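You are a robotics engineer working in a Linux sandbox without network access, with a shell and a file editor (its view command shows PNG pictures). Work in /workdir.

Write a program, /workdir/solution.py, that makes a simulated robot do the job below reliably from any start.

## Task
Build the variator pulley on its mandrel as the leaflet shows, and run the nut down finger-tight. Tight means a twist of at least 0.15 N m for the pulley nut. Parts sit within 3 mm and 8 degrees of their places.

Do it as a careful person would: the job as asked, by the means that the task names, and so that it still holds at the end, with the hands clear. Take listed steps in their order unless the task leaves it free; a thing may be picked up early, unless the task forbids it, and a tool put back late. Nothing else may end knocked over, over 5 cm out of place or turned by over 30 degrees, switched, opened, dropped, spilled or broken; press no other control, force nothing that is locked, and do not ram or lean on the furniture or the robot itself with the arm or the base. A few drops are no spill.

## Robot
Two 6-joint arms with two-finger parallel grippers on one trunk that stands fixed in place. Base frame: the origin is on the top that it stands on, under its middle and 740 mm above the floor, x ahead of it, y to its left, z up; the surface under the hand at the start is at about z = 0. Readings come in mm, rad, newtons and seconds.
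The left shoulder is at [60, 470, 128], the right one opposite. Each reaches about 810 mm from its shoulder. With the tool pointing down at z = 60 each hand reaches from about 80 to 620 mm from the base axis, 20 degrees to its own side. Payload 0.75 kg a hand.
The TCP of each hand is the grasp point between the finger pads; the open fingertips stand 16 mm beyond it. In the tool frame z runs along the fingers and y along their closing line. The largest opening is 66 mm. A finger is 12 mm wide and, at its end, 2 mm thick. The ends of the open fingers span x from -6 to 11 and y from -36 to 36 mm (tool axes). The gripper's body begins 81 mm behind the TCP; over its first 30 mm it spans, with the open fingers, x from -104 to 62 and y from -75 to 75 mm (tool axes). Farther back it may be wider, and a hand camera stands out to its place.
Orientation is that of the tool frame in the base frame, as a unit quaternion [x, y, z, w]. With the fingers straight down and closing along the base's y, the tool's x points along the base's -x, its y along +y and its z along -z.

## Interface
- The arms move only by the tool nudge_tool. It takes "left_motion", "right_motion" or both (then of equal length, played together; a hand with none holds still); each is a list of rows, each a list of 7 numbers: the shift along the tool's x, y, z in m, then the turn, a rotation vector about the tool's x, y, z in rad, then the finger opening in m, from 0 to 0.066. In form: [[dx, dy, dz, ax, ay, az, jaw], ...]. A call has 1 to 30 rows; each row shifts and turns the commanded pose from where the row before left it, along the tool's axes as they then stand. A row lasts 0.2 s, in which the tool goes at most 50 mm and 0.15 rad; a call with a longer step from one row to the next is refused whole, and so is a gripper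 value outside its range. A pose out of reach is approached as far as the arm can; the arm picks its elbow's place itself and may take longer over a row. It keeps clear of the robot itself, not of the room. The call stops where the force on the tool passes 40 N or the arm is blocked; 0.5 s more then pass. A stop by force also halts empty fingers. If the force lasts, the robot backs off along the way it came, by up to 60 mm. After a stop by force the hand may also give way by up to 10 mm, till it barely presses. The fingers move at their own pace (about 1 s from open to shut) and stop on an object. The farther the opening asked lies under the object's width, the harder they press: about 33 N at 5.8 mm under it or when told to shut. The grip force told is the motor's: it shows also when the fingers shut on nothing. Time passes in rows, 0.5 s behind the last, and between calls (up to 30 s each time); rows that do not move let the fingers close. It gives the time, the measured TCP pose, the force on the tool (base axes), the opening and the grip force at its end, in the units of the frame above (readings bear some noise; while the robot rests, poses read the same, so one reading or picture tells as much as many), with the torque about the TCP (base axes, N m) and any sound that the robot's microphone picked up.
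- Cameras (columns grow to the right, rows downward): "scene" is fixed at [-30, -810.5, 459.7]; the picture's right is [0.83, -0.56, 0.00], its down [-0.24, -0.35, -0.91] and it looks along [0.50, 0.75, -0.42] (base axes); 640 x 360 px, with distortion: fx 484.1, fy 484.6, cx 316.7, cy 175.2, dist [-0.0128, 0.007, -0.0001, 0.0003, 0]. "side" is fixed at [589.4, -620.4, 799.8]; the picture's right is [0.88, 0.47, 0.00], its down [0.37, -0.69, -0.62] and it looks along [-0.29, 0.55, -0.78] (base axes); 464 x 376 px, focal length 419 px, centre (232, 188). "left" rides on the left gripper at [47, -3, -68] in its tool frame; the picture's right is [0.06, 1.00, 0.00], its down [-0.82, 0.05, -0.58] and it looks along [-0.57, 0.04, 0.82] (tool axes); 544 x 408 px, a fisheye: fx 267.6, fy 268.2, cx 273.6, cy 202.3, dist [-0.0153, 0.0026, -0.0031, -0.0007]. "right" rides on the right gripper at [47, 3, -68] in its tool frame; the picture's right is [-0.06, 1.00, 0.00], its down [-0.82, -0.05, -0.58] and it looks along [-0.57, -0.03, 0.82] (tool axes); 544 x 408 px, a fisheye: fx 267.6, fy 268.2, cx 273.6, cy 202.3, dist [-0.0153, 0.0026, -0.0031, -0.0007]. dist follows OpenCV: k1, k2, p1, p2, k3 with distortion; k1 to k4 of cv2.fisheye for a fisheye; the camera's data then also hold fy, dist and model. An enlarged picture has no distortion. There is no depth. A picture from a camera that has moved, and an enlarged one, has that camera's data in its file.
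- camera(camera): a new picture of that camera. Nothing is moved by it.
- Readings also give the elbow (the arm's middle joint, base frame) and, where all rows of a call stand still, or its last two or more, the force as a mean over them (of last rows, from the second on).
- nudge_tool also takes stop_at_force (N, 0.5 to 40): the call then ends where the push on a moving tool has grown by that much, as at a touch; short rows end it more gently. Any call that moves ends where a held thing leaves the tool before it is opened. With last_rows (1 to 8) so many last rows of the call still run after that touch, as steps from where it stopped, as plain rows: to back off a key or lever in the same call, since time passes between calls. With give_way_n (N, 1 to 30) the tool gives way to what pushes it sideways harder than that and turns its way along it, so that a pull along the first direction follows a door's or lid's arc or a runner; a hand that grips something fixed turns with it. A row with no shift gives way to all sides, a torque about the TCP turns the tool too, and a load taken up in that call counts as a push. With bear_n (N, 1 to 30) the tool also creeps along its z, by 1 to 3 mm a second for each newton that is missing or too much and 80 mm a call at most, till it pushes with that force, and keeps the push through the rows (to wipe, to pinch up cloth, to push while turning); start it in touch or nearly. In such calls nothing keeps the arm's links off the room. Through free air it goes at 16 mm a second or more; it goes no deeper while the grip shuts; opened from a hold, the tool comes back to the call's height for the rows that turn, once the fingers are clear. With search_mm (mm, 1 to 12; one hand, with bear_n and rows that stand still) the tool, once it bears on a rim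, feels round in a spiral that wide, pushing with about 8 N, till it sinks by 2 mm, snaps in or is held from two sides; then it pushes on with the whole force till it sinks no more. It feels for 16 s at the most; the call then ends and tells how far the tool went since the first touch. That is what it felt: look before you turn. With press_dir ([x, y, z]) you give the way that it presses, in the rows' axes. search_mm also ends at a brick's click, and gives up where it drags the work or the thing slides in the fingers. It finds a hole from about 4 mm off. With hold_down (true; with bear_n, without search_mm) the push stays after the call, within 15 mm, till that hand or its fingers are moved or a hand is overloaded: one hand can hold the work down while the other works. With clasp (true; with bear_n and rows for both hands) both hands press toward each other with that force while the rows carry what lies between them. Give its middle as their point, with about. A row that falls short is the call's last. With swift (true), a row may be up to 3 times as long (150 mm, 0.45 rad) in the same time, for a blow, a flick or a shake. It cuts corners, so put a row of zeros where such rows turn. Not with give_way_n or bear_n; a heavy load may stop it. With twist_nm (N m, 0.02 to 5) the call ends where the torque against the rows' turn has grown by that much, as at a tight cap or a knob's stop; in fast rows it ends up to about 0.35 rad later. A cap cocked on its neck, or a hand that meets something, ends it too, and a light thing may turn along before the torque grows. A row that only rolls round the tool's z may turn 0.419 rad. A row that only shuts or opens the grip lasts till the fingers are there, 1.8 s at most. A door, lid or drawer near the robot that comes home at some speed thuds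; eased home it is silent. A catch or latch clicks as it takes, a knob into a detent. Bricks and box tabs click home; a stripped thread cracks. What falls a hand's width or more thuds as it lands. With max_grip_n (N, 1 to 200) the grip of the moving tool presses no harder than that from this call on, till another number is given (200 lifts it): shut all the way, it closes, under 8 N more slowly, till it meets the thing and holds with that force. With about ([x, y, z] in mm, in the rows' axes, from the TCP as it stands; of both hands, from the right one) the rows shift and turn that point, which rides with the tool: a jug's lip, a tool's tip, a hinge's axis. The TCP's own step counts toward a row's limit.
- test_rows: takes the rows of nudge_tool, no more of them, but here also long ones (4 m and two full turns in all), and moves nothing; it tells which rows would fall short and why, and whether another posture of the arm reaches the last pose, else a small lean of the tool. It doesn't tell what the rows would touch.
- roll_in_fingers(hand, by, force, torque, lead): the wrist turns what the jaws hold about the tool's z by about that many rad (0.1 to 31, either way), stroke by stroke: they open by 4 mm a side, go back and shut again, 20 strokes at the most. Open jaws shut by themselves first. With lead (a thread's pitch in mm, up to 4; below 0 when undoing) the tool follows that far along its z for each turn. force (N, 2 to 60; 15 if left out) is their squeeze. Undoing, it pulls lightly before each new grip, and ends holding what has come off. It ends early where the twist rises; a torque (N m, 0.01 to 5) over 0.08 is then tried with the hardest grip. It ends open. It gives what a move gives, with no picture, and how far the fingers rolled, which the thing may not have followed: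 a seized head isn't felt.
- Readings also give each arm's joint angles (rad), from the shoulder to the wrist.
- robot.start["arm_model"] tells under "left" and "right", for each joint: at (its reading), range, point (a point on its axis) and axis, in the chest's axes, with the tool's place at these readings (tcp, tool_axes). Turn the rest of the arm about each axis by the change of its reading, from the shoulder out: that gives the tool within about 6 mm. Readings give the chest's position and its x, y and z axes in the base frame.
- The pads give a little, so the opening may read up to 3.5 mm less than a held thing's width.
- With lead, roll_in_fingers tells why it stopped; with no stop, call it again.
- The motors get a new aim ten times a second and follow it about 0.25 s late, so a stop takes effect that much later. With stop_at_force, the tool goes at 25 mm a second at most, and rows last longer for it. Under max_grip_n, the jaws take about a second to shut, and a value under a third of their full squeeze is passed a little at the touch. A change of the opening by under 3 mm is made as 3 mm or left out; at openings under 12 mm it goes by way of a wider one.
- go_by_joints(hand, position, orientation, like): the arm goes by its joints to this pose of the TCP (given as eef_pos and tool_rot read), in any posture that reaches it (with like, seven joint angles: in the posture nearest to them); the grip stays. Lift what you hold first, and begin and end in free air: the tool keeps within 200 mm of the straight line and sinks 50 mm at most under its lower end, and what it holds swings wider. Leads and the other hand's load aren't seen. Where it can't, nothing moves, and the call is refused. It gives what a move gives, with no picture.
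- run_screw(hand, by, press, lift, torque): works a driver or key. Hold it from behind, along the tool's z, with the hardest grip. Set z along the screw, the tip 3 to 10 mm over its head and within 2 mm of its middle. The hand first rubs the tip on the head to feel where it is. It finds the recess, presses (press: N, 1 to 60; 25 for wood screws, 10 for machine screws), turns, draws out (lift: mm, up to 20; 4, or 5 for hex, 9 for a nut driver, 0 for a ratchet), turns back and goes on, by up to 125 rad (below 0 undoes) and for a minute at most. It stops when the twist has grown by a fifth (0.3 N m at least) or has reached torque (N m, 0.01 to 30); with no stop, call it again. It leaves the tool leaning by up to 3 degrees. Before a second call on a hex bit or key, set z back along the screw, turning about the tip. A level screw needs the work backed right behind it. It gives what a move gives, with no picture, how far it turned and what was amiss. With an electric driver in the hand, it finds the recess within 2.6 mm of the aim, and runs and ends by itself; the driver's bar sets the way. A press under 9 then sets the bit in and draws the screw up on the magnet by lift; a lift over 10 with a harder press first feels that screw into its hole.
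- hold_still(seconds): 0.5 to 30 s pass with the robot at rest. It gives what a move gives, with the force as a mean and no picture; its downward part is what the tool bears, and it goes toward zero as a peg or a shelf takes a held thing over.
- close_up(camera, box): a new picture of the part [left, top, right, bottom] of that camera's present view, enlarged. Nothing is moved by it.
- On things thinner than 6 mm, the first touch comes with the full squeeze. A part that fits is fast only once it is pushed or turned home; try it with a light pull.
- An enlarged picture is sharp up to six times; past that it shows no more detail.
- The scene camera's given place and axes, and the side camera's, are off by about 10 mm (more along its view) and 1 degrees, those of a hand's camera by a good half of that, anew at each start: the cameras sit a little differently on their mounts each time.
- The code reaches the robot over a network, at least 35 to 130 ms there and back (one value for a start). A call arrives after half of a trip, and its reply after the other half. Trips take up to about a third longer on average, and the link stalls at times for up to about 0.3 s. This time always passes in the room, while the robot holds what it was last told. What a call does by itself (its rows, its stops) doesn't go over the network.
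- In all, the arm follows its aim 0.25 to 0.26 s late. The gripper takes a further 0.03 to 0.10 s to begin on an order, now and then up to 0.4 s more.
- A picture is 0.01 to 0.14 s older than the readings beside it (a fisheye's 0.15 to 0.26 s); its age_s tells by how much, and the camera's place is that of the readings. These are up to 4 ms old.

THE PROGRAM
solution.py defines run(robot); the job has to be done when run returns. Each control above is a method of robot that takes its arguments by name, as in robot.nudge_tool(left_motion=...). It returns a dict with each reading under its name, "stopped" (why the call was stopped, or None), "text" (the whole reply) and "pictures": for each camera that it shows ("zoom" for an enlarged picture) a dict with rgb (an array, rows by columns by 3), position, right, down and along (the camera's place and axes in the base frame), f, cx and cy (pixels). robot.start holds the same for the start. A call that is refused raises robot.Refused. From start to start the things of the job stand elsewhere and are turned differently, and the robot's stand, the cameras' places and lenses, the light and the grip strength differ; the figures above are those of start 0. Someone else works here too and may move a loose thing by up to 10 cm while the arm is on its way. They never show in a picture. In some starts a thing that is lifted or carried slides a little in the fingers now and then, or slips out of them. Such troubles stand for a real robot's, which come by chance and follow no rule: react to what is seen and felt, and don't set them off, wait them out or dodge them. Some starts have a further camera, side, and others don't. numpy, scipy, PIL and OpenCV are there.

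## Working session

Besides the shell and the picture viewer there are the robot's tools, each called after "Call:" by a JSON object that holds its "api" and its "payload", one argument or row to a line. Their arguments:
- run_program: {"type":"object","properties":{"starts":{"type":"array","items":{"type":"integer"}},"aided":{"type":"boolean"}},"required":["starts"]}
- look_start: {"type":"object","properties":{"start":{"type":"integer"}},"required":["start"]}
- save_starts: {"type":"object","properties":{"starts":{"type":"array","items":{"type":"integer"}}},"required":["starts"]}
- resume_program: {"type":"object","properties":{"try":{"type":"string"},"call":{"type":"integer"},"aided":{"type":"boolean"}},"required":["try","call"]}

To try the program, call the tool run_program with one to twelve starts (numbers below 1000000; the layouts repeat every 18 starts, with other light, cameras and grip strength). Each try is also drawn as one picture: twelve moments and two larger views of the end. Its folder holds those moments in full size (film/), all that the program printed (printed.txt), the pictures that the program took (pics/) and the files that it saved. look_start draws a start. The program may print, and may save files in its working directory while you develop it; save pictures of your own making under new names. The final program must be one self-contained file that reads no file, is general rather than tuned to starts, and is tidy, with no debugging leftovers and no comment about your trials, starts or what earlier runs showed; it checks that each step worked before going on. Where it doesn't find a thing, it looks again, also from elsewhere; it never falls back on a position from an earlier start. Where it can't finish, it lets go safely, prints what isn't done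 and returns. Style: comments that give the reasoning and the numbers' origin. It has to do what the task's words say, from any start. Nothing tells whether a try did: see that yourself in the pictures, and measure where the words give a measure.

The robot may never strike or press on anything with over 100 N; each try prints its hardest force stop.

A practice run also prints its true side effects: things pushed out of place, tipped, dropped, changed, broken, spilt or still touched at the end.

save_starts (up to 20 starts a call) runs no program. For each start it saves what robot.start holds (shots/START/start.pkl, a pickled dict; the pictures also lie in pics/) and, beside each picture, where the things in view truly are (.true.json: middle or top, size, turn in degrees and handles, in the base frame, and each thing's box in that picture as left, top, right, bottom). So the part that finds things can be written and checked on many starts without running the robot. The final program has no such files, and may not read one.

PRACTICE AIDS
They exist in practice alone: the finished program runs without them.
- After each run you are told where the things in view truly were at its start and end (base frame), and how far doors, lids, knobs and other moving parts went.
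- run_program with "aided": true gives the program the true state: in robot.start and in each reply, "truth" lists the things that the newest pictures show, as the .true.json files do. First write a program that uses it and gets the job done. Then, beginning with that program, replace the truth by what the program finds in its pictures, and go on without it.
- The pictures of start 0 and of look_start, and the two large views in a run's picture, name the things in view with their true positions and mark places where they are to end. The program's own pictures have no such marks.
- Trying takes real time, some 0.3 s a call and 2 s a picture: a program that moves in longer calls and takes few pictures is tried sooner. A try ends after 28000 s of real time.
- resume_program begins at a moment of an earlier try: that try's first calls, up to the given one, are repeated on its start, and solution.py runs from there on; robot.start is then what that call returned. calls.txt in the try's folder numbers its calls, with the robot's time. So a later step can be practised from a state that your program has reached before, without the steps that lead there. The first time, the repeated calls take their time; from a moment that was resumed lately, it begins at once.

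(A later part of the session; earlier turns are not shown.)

```bash
cd /workdir && cat src/f_room.py src/g_hand.py
```

```text
# --------------------------------------------------------------------------
# What stands where, and where a hand fits between it.
# --------------------------------------------------------------------------

CORNER, EXTENT = np.array([-250, -700]), (1100, 1400)    # the mapped piece of table, one cell a mm
TIGHT, ROOMY, PASSING = 1, 4, 14    # mm round the fingers: least, liked, and on the move
BODY_MARGIN = 10                    # more for the gripper's body, whose shape is known less well


class Setback(Exception):
    """A step didn't work, but another look or another way may."""


class Part:
    def __init__(self, kind, placement):
        self.kind, self.pose, self.built = kind, placement, False

    @property
    def middle(self):
        return apply(self.pose, self.kind.middle)

    @property
    def triangles(self):
        return apply(self.pose, self.kind.shape.triangles)


def triangles_of(parts):
    return np.concatenate([NOTHING] + [part.triangles for part in parts])


def box_points(low, high, step):
    """Points over the surface of a box."""
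    axes = [np.linspace(a, b, math.ceil((b - a) / step) + 1) for a, b in zip(low, high)]
    points = np.array(list(itertools.product(*axes)))
    return points[np.any((points == low) | (points == high), axis=1)]


# The gripper's rail, its motor housing, the camera and the wrist, in the tool's frame.
BODY = np.vstack([box_points((-35, -75, -130), (35, 75, -81), 25), box_points((-108, -30, -150), (-55, 30, -88), 25),
                  box_points((35, -18, -110), (62, 18, -62), 25), box_points((-50, -50, -250), (50, 50, -130), 34)])


@functools.cache
def finger_points(opening):
    points = []
    for side, back in itertools.product((-1, 1), (0, 3, 6, 10, 15, 21, 28, 38, 50, 65, 80)):
        ring = finger_ring(opening, side, back)
        points.append(Shape().outline(ring, 2.5 + back / 5).points)
        points.append(ring)
    return np.vstack(points)


def stand_triangles(chains):
    """The robot's own feet: a pole that leans back, and a plate with a turret under each arm."""
    shape = Shape().lathe([(46, 0), (46, 42), (0, 42)]).lathe([(28, 42), (28, 600), (0, 600)])
    shape.box((-250, -24, 0), (0, 24, 600))
    for chain in chains:
        foot = Shape().lathe([(122, 0), (122, 20), (0, 20)]).lathe([(72, 20), (72, 170), (0, 170)])
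        shape.add(foot.box((-230, -60, 0), (0, 60, 70)), pose(chain.shoulder * (1, 1, 0)))
    return shape.triangles


class Heights:
    """How high things reach over each spot. What is clear at one height is clear above it too."""

    def __init__(self, ground, triangles):
        painted = np.zeros(EXTENT, np.float32)
        tops = triangles[..., 2].max(axis=1)
        corners = np.int32(np.round((triangles[..., :2] - CORNER)[..., ::-1] * 16))
        for i in np.argsort(tops):
            cv2.fillConvexPoly(painted, corners[i], float(tops[i]), shift=4)
        self.maps = {0: np.maximum(painted, ground)}

    def under(self, points, margin=0):
        if margin not in self.maps:
            self.maps[margin] = cv2.dilate(self.maps[0], np.ones((2 * margin + 1,) * 2))
        cells = np.clip(np.int32(points[..., :2] - CORNER + 0.5), 0, np.subtract(EXTENT, 1))
        return self.maps[margin][cells[..., 0], cells[..., 1]]

    def overlap(self, tools, points, margin):
        """For each of a stack of poses, how much it has to rise for points that ride on it to keep their distance."""
        placed = np.float32(points) @ np.float32(tools[:, :3, :3]).swapaxes(1, 2) + np.float32(tools[:, None, :3, 3])
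        return np.max(self.under(placed, margin) + margin - 1 - placed[..., 2], axis=1)

    def hand_overlap(self, tools, opening, margin):
        return np.maximum(self.overlap(tools, finger_points(round(opening)), margin),
                          self.overlap(tools, BODY, margin + BODY_MARGIN))


class Room:
    def __init__(self, chains):
        self.stand = stand_triangles(chains)
        self.ground = np.zeros(EXTENT, np.float32)     # the trays, the mandrel's base and the walls
        self.mandrel = self.leaflet = None
        self.parts = []

    def things(self, without=None):
        return [thing for thing in [self.mandrel, self.leaflet] + self.parts if thing and thing is not without]

    def heights(self, without=None):
        return Heights(self.ground, np.concatenate([self.stand, triangles_of(self.things(without))]))

    def ground_at(self, point):
        return float(self.ground[tuple(np.clip(np.int32(point[:2] - CORNER), 0, np.subtract(EXTENT, 1)))])

    def built(self, kind=None):
        return [part for part in self.parts if part.built and kind in (None, part.kind)]

    def loose(self, kind):
        return [part for part in self.parts if not part.built and part.kind is kind]


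# --------------------------------------------------------------------------
# A hand: an arm with its fingers and its camera.
# --------------------------------------------------------------------------

DOWN = np.diag([-1.0, 1, -1])      # fingers straight down, the camera on the robot's side
SIGHT = unit((-0.22, 0, 1))        # in the tool: the middle of what the camera sees past the fingers
LOOK_TURNS = np.array([spin(Z, way) @ spin(Y, lean * DEG) @ spin(Z, roll - way) @ DOWN
                       for lean, ways in ((0, 1), (15, 8), (30, 12), (45, 12))
                       for way in np.arange(ways) * 2 * math.pi / ways for roll in np.arange(12) * 30 * DEG])


class Hand(Arm):
    def __init__(self, robot, side):
        start = robot.start
        tool = pose(start[f'{side}_eef_pos'], Rotation.from_quat(start[f'{side}_tool_rot']).as_matrix())
        self.mount = inv(tool) @ stated_pose(start['pictures'][side])
        self.lens = Lens(start['pictures'][side])
        self.load = self.hold = self.grip = None       # the part in the fingers, its pose in the tool, the grip's number
        self.failures = []      # tool poses at which something went wrong
        self.room = self.other = None
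        self.parked = False
        super().__init__(robot, side)

    @property
    def camera(self):
        return self.tool @ self.mount

    def look(self, point=None, radius=None):
        """A picture of all that the camera sees, or an enlarged one of a ball round a point."""
        if point is None:
            picture = self.robot.camera(camera=self.side)['pictures'][self.side]
        else:
            ball = apply(inv(self.camera), point) + radius * np.vstack([np.eye(3), -np.eye(3)])
            pixels = self.lens.pixels(ball)
            low, high = pixels.min(axis=0), pixels.max(axis=0)
            # Boxes under a sixth of the picture show no more, and wide ones come out too stretched.
            half = np.clip(np.max(high - low) / 2, 46, 150)
            middle = np.clip((low + high) / 2, half, self.lens.size - half)
            box = np.int32(np.round(np.r_[middle - half, middle + half])).tolist()
            picture = self.robot.close_up(camera=self.side, box=box)['pictures']['zoom']
        view = View(picture, self.camera)
        view.blockers = apply(self.tool, fingers_shape(self.read('grip_width')).triangles)
        return view

    def set_fingers(self, opening):
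        self.opening = opening
        self.send([self.aim] * 3)
        return self.read('grip_width')

    def find_fingers(self):
        """Learn how the camera sits on its mount from how the fingers look in it."""
        sights = []
        for opening in (20, 44):
            shape = fingers_shape(self.set_fingers(opening))
            view = self.look(apply(self.tool, (0, 0, 5)), 40)
            view.camera, view.blockers = self.mount, NOTHING
            sights.append(Sight(view, shape))
        self.opening = FULL_OPENING
        depth = unit(TIP[:3, 3] - view.eye)
        slid = sorted((view.slide(shape, pose(depth * d), 14) for d in range(-12, 13, 2)), key=lambda s: -s[0])
        fit = max((fit_edges(sights, start, [8, 8, 8, 1, 1, 1], expected=np.eye(4), reaches=(12, 8, 5, 3, 2))
                   for _, start in slid[:4]), key=lambda fit: fit.match)
        if fit.match > 0.5:
            self.mount = inv(fit.pose) @ self.mount
        return fit.match

    def upward(self, q, height):
        """The path straight up from some angles till the TCP is that high."""
        tool = self.chain.forward(q)
        rise = max(height - tool[2, 3], 0)
        return [self.chain.reaching(raised(tool, h)) for h in np.linspace(0, rise, math.ceil(rise / 20) + 1)[1:]]

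    def across(self, start, end):
        """The path by joints between two sets of angles, in steps that fit a row."""
        shift = norm(self.chain.forward(end)[:3, 3] - self.chain.forward(start)[:3, 3])
        return list(np.linspace(start, end, math.ceil(max(shift / 30, np.abs(end - start).max() / 0.11, 1)) + 1))

    def passes(self, path, heights):
        tools = np.array([self.chain.forward(q) for q in path])
        if self.load and heights.overlap(tools, apply(self.hold, self.load.kind.corners), PASSING).max() > 0:
            return False
        return heights.hand_overlap(tools, max(self.opening, self.read('grip_width')), PASSING).max() <= 0

    def travel(self, tool):
        """Go to a pose: up, across as low as is clear, and down."""
        if not self.other.parked:
            self.other.park()
        self.parked = False
        self.route(tool)

    def park(self):
        """Stand in front of the arm's own shoulder, out of the other hand's way."""
        self.route(pose(self.chain.shoulder * (1, 1, 0) + (240, 0, 270), DOWN))
        self.parked = True

    def route(self, tool):
        goal, heights = self.chain.reaching(tool), self.room.heights(self.load)
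        for height in range(0, 340, 15):
            up, down = self.upward(self.q, height), self.upward(goal, height)[::-1] + [goal]
            start = up[-1] if up else self.q
            if self.chain.allows(np.array(up + down)).all():
                middle = self.across(start, down[0])
                if self.passes(middle, heights):
                    break
        else:
            raise Setback('there is no clear way')
        for leg, last in ((up, False), (middle[1:], len(down) == 1), (down[1:], True)):
            if leg:
                self.drive(leg, rest=2 * last, learn=last)
                if norm(self.tool[:3, 3] - self.chain.forward(leg[-1])[:3, 3]) > 15:
                    self.resynchronise()
                    raise Setback(f'the {self.side} hand fell short')

    def drive(self, path, **options):
        if not self.follow(path, **options):
            raise Setback(f"the {self.side} hand was stopped: {self.reply['stopped'] or 'out of reach'}")

    def move(self, tool):
        """Go straight to a pose close by."""
        start, step = self.tool, difference(tool, self.tool)
        count = math.ceil(max(norm(step[:3]) / 12, norm(step[3:]) / 0.06, 1))
        self.drive([self.chain.reaching(displaced(start, step * (i + 1) / count)) for i in range(count)], rest=1)

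    def height_over(self, tool):
        return self.tool[2, 3] - tool[2, 3]

    def creep(self, tool, tolerance):
        """Come down to just above a pose in ever shorter steps, each of which mends the last one's error."""
        for attempt in range(3):
            if attempt:
                self.move(raised(tool, 10))
            for _ in range(8):
                height, aside = self.height_over(tool), norm((self.tool - tool)[:2, 3])
                say('   creep %.1f %.2f' % (height, aside))  # DBG
                if height < 1.2 or (height < 4 and aside < tolerance):
                    break
                self.move(raised(tool, max(0.5 * height - 1, 0)))
            if aside < 1.6 * tolerance:
                return

    def sink(self, tool, beyond):
        """Go down to a pose, and a little beyond, without feedback, so that what is met can guide the hand.

        The arm gives by 1 mm for 1.5 N, so a hand that stays behind its aim has met something.
        Tells how high over the pose it ends.
        """
        height, last = self.height_over(tool), None
        for aim in np.linspace(height, -beyond, math.ceil(max(height + beyond, 0) / 5) + 1)[1:]:
            q = self.chain.reaching(raised(tool, aim))
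            self.drive([q], learn=False, start=last)
            last = q
            say('   sink %.1f' % aim, (self.tool - tool)[:3, 3], self.read('contact_force'))  # DBG
            if self.height_over(tool) > aim + 3.5:
                break
        return self.height_over(tool)

    def wiggle(self, tool, radius):
        """Circle under a light push, so that a part that stands on an edge finds its opening."""
        middle = raised(tool, self.height_over(tool) - 4)
        path = [self.chain.reaching(pose(polar(radius, a)) @ middle) for a in np.arange(13) * 45 * DEG]
        self.drive(path + [self.chain.reaching(middle)], learn=False)
        say('   wiggle', (self.tool - tool)[:3, 3], self.read('contact_force'))  # DBG

    def holds(self, width):
        """Whether the fingers stand as they would on something that wide; the pads give by up to 3.5 mm."""
        return -5 < self.read('grip_width') - width < 2.5

    def inspect_load(self):
        """See how the part lies in the fingers. Mostly it can have slid along them, or tipped between them."""
        kind, tips, expected = self.load.kind, self.tool @ pose(TIP[:3, 3]), self.tool @ self.hold
        view = self.look(apply(expected, kind.middle), kind.radius + 8)
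        guesses = [turned(tips[:3, 1] * a * DEG, tips[:3, 3]) @ expected for a in (0, -8, 8, -18, 18)]
        fit = best_fits(view, kind, guesses, [6, 1.5, 6, 3, 6, 5], 7, frame=tips)[0]
        hold = inv(self.tool) @ kind.equivalent(fit.pose, expected)
        say('  hold', round(fit.match, 2), round(fit.support), difference(hold, self.hold) / [1, 1, 1, DEG, DEG, DEG], self.read('grip_width'))  # DBG
        keep('hold', view, [(kind.shape, fit.pose)])  # DBG
        if fit.match > 0.5:
            self.hold = hold
        return fit.match > 0.5

    def would_see(self, tool, points):
        """The share of some points that the camera would see from a pose, past the fingers and their load."""
        camera = tool @ self.mount
        hiding = np.concatenate([fingers_shape(self.read('grip_width')).triangles, apply(self.hold, self.load.kind.shape.triangles)])
        rays = points - camera[:3, 3]
        free = first_hit(camera[:3, 3], unit(rays), apply(tool, hiding)) > np.linalg.norm(rays, axis=1)
        return np.mean(free & self.lens.shows(self.lens.pixels(apply(inv(camera), points)), 12))

    def viewpoints(self, point, distance, without=None):
        """Poses from which the camera sees a point from so far, and how awkward each is."""
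        sights = LOOK_TURNS @ SIGHT
        tools = pose(point - distance * sights - LOOK_TURNS @ self.mount[:3, 3], LOOK_TURNS)
        heights = self.room.heights(without)
        line = self.mount[:3, 3] + np.arange(0, distance - 45, 6)[:, None] * SIGHT
        free = np.maximum(heights.hand_overlap(tools, FULL_OPENING, 2 * PASSING), heights.overlap(tools, line, ROOMY)) <= 0
        return tools, np.where(free, self.chain.strain(tools), np.inf), sights
```

```bash
cd /workdir && cat src/h_calibrate.py src/i_chart.py src/j_lookout.py
```

```text
# --------------------------------------------------------------------------
# The joints read a few degrees off. Pictures of the mandrel from several
# postures tell by how much, and at the same time where the mandrel stands.
# --------------------------------------------------------------------------

OFFSET_SPREAD = np.array([1.0, 0.6, 0.6, 2.5, 2.5, 2.5]) * DEG
MOUNT_SPREAD = np.array([0.7, 0.7, 0.7, 0.3 * DEG, 0.3 * DEG, 0.3 * DEG])     # left after find_fingers
SIGHTING_SPREAD = np.array([0.6, 0.6, 0.6, 0.2 * DEG, 0.2 * DEG, 0.2 * DEG])


class Calibration:
    def __init__(self, hands, mandrel):
        self.hands, self.mandrel = hands, mandrel
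        self.mounts = [hand.mount for hand in hands]
        self.sightings = []      # (hand's number, its joint readings, the mandrel's middle in its camera)

    def solve(self):
        def misfits(x):
            joints, mounts = x[3:].reshape(2, -1, 6)
            middle = upright((x[0], x[1], self.mandrel.kind.middle[2]), x[2])
            seen = [difference(self.hands[i].chain.forward(angles + joints[i])
                               @ displaced(self.mounts[i], mounts[i]) @ there, middle) / SIGHTING_SPREAD
                    for i, angles, there in self.sightings]
            return np.r_[np.ravel(seen), np.ravel(joints / OFFSET_SPREAD), np.ravel(mounts / MOUNT_SPREAD)]

        start = np.r_[self.mandrel.pose[:2, 3], heading(self.mandrel.pose[:, 0]), np.zeros(24)]
        x = least_squares(misfits, start, loss='soft_l1', x_scale='jac').x
        self.mandrel.pose = upright((x[0], x[1], 0), x[2])
        for hand, mount, joints, step in zip(self.hands, self.mounts, *x[3:].reshape(2, -1, 6)):
            hand.chain.offsets, hand.mount = joints, displaced(mount, step)
        return misfits(x)

    def sight(self, hand, first):
        mandrel = self.mandrel
        view = hand.look(mandrel.middle - Z * 20, 140 if first else 95)
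        depth = unit(mandrel.middle - view.eye)
        guesses = [pose(depth * d) @ mandrel.pose @ turned(Z * yaw * DEG)
                   for d in ((-24, -16, -8, 0, 8, 16, 24) if first else (-8, 0, 8)) for yaw in (-6, -3, 0, 3, 6)]
        fit = best_fits(view, MANDREL, guesses, [40, 40, 40, 4, 4, 4], 65 if first else 25)[0]
        fit = fit_edges([Sight(view, MANDREL.shape)], fit.pose, [30, 30, 30, 4, 4, 4])
        say('sight', hand.side, round(fit.match, 2), difference(fit.pose, mandrel.pose) / [1, 1, 1, DEG, DEG, DEG])  # DBG
        if fit.match < 0.6:
            return False
        self.sightings.append((self.hands.index(hand), hand.angles,
                               inv(view.camera) @ fit.pose @ pose(mandrel.kind.middle)))
        self.solve()
        return True

    def run(self, hand, wanted=5):
        """Look from postures that are easy and unlike each other."""
        tried, good = [], 0
        while good < wanted and len(tried) < 3 * wanted:
            tools, strain, _ = hand.viewpoints(self.mandrel.middle - Z * 20, 225 if good else 270, self.mandrel)
            for earlier in tried:
                alike = np.sum(tools[:, :3, :3] * earlier, axis=(1, 2))
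                strain = strain + 3 * np.exp(2 * (alike - 3))
            tried.append(tools[strain.argmin(), :3, :3])
            with contextlib.suppress(Setback):
                hand.travel(tools[strain.argmin()])
                good += self.sight(hand, first=not good)
        return good >= 3


# --------------------------------------------------------------------------
# Wide pictures laid flat on the table, to see roughly where things are.
# --------------------------------------------------------------------------

CELL, CHART_Z = 2, 10.0    # mm; the plane is at half a small part's height
CELLS = np.stack(np.meshgrid(*(c + np.arange(0, e, CELL) for c, e in zip(CORNER, EXTENT)), CHART_Z, indexing='ij'),
                 axis=-1)[:, :, 0]
UNSEEN, TABLE, WOOD, BLUE, RED, BRASS, GREY, WHITE = range(8)
Blob = collections.namedtuple('Blob', 'place size colour doubt')


def disc(radius):
    return cv2.getStructuringElement(cv2.MORPH_ELLIPSE, (2 * round(radius / CELL) + 1,) * 2)


def paint(polygons):
    """The cells under polygons given in the base frame."""
    mask = np.zeros(CELLS.shape[:2], np.uint8)
    for corners in np.int32(np.round((polygons[..., :2] - CORNER)[..., ::-1] * 16 / CELL)):
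        cv2.fillConvexPoly(mask, corners, 1, shift=4)
    return mask


class Chart:
    def __init__(self, hand):
        self.hand, self.angles, self.view = hand, hand.angles, hand.look()
        self.lay_flat()

    def lay_flat(self):
        """Sort each cell by its colour. Colours count against the table's, which takes out the light's cast."""
        hand, view = self.hand, self.view
        tool = hand.chain.forward(self.angles + hand.chain.offsets)
        view.camera = tool @ hand.mount
        view.blockers = apply(tool, fingers_shape(FULL_OPENING).triangles)
        pixels = view.pixels(CELLS)
        fingers = np.zeros(view.rgb.shape[:2], np.uint8)
        for side in (-1, 1):    # each finger hides its outline and the picture's corner below it
            outline = view.pixels(apply(tool, np.vstack([finger_ring(FULL_OPENING, side, b) for b in range(0, 71, 10)])))
            outline = np.vstack([outline, view.lens.size * (0.5 + side / 2, 1), view.lens.size * (0.5 + side / 4, 1)])
            cv2.fillConvexPoly(fingers, cv2.convexHull(np.int32(outline)), 1)
        self.steepness = -unit(CELLS - view.eye)[..., 2]
        seen = view.lens.shows(pixels) & (self.steepness > 0.5) & (lookup(cv2.dilate(fingers, np.ones((15, 15))), pixels) == 0)
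        tone = lookup(np.log(cv2.GaussianBlur(np.float32(view.rgb), (0, 0), 0.8) + 6), pixels)
        pale = (tone[..., 0] + tone[..., 2]) / 2 - tone[..., 1]       # how little green there is in it
        tone -= np.median(tone[seen & (pale <= np.percentile(pale[seen], 35))], axis=0)
        pale, warm = (tone[..., 0] + tone[..., 2]) / 2 - tone[..., 1], tone[..., 0] - tone[..., 2]
        # Stains on the table are pale by up to 0.07, bare metal and paper by 0.15 to 0.2.
        self.colours = np.select([~seen, (pale > 0.3) & (warm > 0.5), (warm > 0.35) & (pale < 0.05), warm > 0.33,
                                  (warm < -0.35) & (tone[..., 0] < 0.3), pale < 0.1, tone[..., 1] > 0.2],
                                 [UNSEEN, RED, BRASS, WOOD, BLUE, TABLE, WHITE], GREY)

    def covered(self, triangles):
        """The cells that these triangles stand in front of."""
        eye = self.view.eye
        drop = np.maximum(eye[2] - triangles[..., 2:], 40)
        return paint(eye + (triangles - eye) * (eye[2] - CHART_Z) / drop)

    def blobs(self, known):
        """Patches that are neither the table, a tray nor one of the known things."""
        free = cv2.dilate(self.covered(known), disc(6)) == 0
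        near_edge = cv2.dilate(np.uint8((self.colours == UNSEEN) | ~free), disc(2)) > 0
        for colour, mask in ((RED, self.colours == RED), (BRASS, self.colours == BRASS), (GREY, self.colours >= GREY)):
            mask = cv2.morphologyEx(cv2.morphologyEx(np.uint8(mask & free), cv2.MORPH_CLOSE, disc(2)), cv2.MORPH_OPEN, disc(2))
            count, labels, stats, middles = cv2.connectedComponentsWithStats(mask)
            for i in range(1, count):
                area, size = stats[i, 4] * CELL ** 2, int(stats[i, 2:4].max()) * CELL
                # From a guide seen end on to the sliding face seen aslant; stains and cracks are long and thin.
                if area > max(110, 0.25 * size ** 2) and size < 170:
                    cell = tuple(np.int32(np.round(middles[i][::-1])))
                    doubt = (1 - self.steepness[cell]) + near_edge[labels == i].any() + 2 * (area < 170)
                    yield Blob(CELLS[cell], size, colour, doubt)


def mosaic(charts, hiding=NOTHING):
    """Each cell's colour from the chart that sees it most steeply, past what hides it."""
    colours = np.array([np.where(cv2.dilate(chart.covered(hiding), disc(6)), UNSEEN, chart.colours) for chart in charts])
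    best = np.argmax(np.where(colours == UNSEEN, 0, [chart.steepness for chart in charts]), axis=0)
    return np.take_along_axis(colours, best[None], 0)[0]


def find_pattern(mask, pattern, yaws):
    """How well, and at what pose, a pattern of wanted (1) and unwanted (-1) cells fits best."""
    mask = np.float32(mask[::2, ::2])
    offsets = np.stack(np.meshgrid(*[np.arange(-66, 67) * 2 * CELL] * 2, 0, indexing='ij'), axis=-1)[:, :, 0]
    best = 0.0, None
    for yaw in yaws:
        x, y, _ = np.moveaxis(offsets @ spin(Z, yaw), -1, 0)
        weights = np.float32(pattern(x, y))
        score = cv2.filter2D(mask, -1, weights / np.sum(weights > 0), borderType=cv2.BORDER_CONSTANT)
        if score.max() > best[0]:
            best = score.max(), upright(CELLS[::2, ::2].reshape(-1, 3)[score.argmax()] * (1, 1, 0), yaw)
    return best


def base_pattern(x, y):
    """The mandrel's blue base, with the fixed face over its middle."""
    outside, radius = np.maximum(abs(x) - 64, abs(y) - 74), np.hypot(x, y)
    return 1.0 * ((outside < 0) & (radius > 56)) - (radius < 40) - ((outside > 2) & (outside < 16))


def foot_pattern(x, y):
    """The leaflet's lower margin, with bare table before it and beside it."""
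    return (1.0 * ((x > 0) & (x < 24) & (abs(y) < 208)) - ((x < 0) & (x > -20) & (abs(y) < 208))
            - ((x > 0) & (x < 40) & (abs(y) > 220) & (abs(y) < 255)))


def ground_heights(colours, mandrel):
    """Heights of what parts may stand on, and of the walls round the table."""
    trays = cv2.morphologyEx(np.uint8(np.isin(colours, (WOOD, RED, BRASS))), cv2.MORPH_CLOSE, disc(8))
    trays = cv2.morphologyEx(trays, cv2.MORPH_OPEN, disc(12))
    # A tray is 8 mm thick, and its cradles and pockets, 4 mm higher, lie away from its edges.
    ground = trays * np.minimum(7 + 0.25 * CELL * cv2.distanceTransform(trays, cv2.DIST_L2, 5), 12)
    ground = np.maximum(ground, 9.6 * paint(apply(mandrel.pose, rectangle(-65, 65, -75, 75, 0))[None]))
    table = cv2.morphologyEx(np.uint8(colours == TABLE), cv2.MORPH_OPEN, disc(16))
    inside = cv2.fillConvexPoly(np.zeros_like(table), cv2.convexHull(cv2.findNonZero(table)), 1)
    ground[(inside == 0) & (CELLS[..., 0] > 420)] = 600      # nearer the robot the table ends in the open
    return np.float32(np.kron(ground, np.ones((CELL, CELL))))


# --------------------------------------------------------------------------
# Finding the things, and finding them again.
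# --------------------------------------------------------------------------

# Where the hands chart the table from (x, and how far they lean back): high enough to clear the leaflet.
STATIONS = ((340, -18), (320, 0), (190, 0), (110, 22))
LARGE, SMALL = (FACE, PLATE), (BUSH, GUIDE, WASHER, NUT)


class Lookout:
    def __init__(self, hands, room):
        self.hands, self.room = hands, room

    def chart_table(self, y=220):
        charts = []
        for hand in self.hands:
            for x, lean in STATIONS:
                with contextlib.suppress(Setback):
                    hand.travel(pose((x, np.sign(hand.chain.shoulder[1]) * y, 290), spin(Y, lean * DEG) @ DOWN))
                    charts.append(Chart(hand))
        return charts

    def survey(self):
        """Calibrate the hands, and learn where the mandrel, the leaflet, the trays and the parts are."""
        for hand in self.hands:
            hand.park()
            hand.find_fingers()
        for y in (220, 150, 290):
            charts = self.chart_table(y)
            if charts and self.find_fixtures(charts):
                return self.sweep(charts)
        raise Setback('the mandrel was not found')

    def find_fixtures(self, charts):
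        room, rough = self.room, []
        for hand in self.hands:     # until they are calibrated, the two hands' charts don't agree
            own = [chart for chart in charts if chart.hand is hand] or charts
            leaflet = self.find_leaflet(own)
            blue = mosaic(own, triangles_of([leaflet] if leaflet else [])) == BLUE
            rough.append((*find_pattern(blue, base_pattern, np.arange(-90, 90, 5) * DEG), leaflet, hand))
        score, place, room.leaflet, first = max(rough, key=lambda r: r[0])
        say('rough', [(round(float(r[0]), 2), r[1][:2, 3]) for r in rough])  # DBG
        if score < 0.15:
            return False
        room.mandrel = Part(MANDREL, place)
        room.ground = ground_heights(mosaic(charts, triangles_of(room.things())), room.mandrel)
        calibration = Calibration(self.hands, room.mandrel)
        if not (calibration.run(first) and calibration.run(first.other)):
            return False
        for chart in charts:
            chart.lay_flat()
        room.leaflet = self.find_leaflet(charts)
        room.ground = ground_heights(mosaic(charts, triangles_of(room.things())), room.mandrel)
        return True

    @staticmethod
    def find_leaflet(charts):
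        score, place = find_pattern(mosaic(charts) == WHITE, foot_pattern, np.arange(-42, 43, 3) * DEG)
        if score < 0.4:
            return None
        fit = fit_edges([Sight(chart.view, LEAFLET.shape) for chart in charts], place, [15, 15, 1, 0.3, 0.3, 3],
                        reaches=(16, 10, 6, 4))
        return Part(LEAFLET, upright(fit.pose[:3, 3] * (1, 1, 0), heading(fit.pose[:, 0])))

    def missing(self):
        return [kind for kind in KINDS if sum(part.kind is kind for part in self.room.parts) < kind.count]

    def sweep(self, charts):
        """Look closely at what the charts show and the known things don't explain, till no part is missing."""
        room, dismissed = self.room, []
        while self.missing():
            known = np.concatenate([room.stand, triangles_of(room.things())])
            blobs = [blob for chart in charts for blob in chart.blobs(known)
                     if self.kinds_of(blob) and room.ground_at(blob.place) < 100
                     and all(norm(blob.place - other.place) > 0.4 * min(blob.size, other.size) + 4 for other in dismissed)]
            if not blobs:
                return
            # Large parts first, since their hubs look like small ones.
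            blob = min(blobs, key=lambda blob: blob.doubt - 2 * (blob.size > 80) - 0.3 * (blob.colour != GREY))
            if not self.examine(blob.place, blob.size, self.kinds_of(blob)):
                dismissed.append(blob)

    def kinds_of(self, blob):
        kinds = {RED: (ROLLER,), BRASS: (WASHER,)}.get(blob.colour, LARGE * (blob.size > 56) + SMALL * (blob.size < 80))
        return [kind for kind in kinds if kind in self.missing()]

    def visit(self, point, distance, slant, unlike=(), without=None):
        """Take the hand that does it best to where it sees a point at about that slant, from a new side."""
        options = []
        for hand in self.hands:
            tools, cost, sights = hand.viewpoints(point, distance, without)
            cost = cost + ((np.arccos(-sights[:, 2]) / DEG - slant) / 10) ** 2 + 2 * hand.parked
            cost += sum(4 * np.exp(6 * (sights @ earlier - 1)) for earlier in unlike)
            cost += 0.2 * np.nan_to_num(np.abs(hand.chain.inverse(tools) - hand.q)).max(axis=1)
            options += [(cost[i], hand, tools[i]) for i in np.argsort(cost)[:2] if cost[i] < np.inf]
        for _, hand, tool in sorted(options, key=lambda option: option[0]):
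            with contextlib.suppress(Setback):
                hand.travel(tool)
                return hand
        raise Setback('the place cannot be seen')

    def examine(self, place, size, kinds):
        """Find out which part lies at a place, and how. A close call is looked at again from another side."""
        room, sides, best = self.room, [], None
        place = place * (1, 1, 0) + Z * room.ground_at(place)
        for _ in range(3):
            try:
                hand = self.visit(place + Z * 10, 170 if size < 60 else 210, 30, sides)
            except Setback:
                break
            view = hand.look(place + Z * 10, max(size / 2, *(kind.radius for kind in kinds)) + 20)
            sides.append(unit(place - view.eye))
            found = self.identify(view, place, kinds)
            say('examine', place, size, [(kind.name, round(fit.match, 2), round(fit.support)) for fit, kind in found[:3]])  # DBG
            if not found or found[0][0].match < 0.5:
                break
            fit, kind = found[0]
            rivals = [f.support for f, k in found if k is not kind or kind.mismatch(f.pose, fit.pose)[1] > 25]
            lead = fit.support - max(rivals, default=0)
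            if fit.match > 0.6 and fit.support > 65 and (not best or lead > best[0]):
                best = lead, Part(kind, fit.pose)
                if lead > 15:
                    break
        if best:
            room.parts.append(best[1])
        return bool(best)

    def identify(self, view, place, kinds):
        """Fits of these kinds in all ways that they can lie near a place, the best first."""
        near = [thing for thing in self.room.things() if norm(thing.middle - place) < thing.kind.radius + 90]
        hiding, found = triangles_of(near), []
        for kind in kinds:
            for up in kind.rests:
                guesses = kind.resting(up, place, 10 * DEG)
                tilt = 8 if kind is WASHER else 2       # the washer may lie on a pocket's rim
                reach = 20 + 0.3 * kind.radius
                found += [(fit, kind) for fit in best_fits(view, kind, guesses, [reach, reach, 4, tilt, tilt, 10], reach,
                                                           hiding, keep=3 if len(guesses) > 20 else 2)
                          if all(norm(apply(fit.pose, kind.middle) - thing.middle) > 8 for thing in near)]
        return sorted(found, key=lambda f: -f[0].support)

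    def search(self, kind, near=None):
        """Look for a missing part: first round the place where it was last, then all over the table."""
        if near is not None:
            sides = []
            for _ in range(2):
                if kind in self.missing():
                    with contextlib.suppress(Setback):
                        hand = self.visit(near * (1, 1, 0), 300, 5, sides)
                        sides.append(unit(near - hand.camera[:3, 3]))
                        hand.set_fingers(FULL_OPENING)
                        self.sweep([Chart(hand)])
        for y in (220, 140, 320):
            if kind in self.missing() and not self.room.loose(kind):
                for hand in self.hands:
                    hand.set_fingers(FULL_OPENING)
                self.sweep(self.chart_table(y))
```

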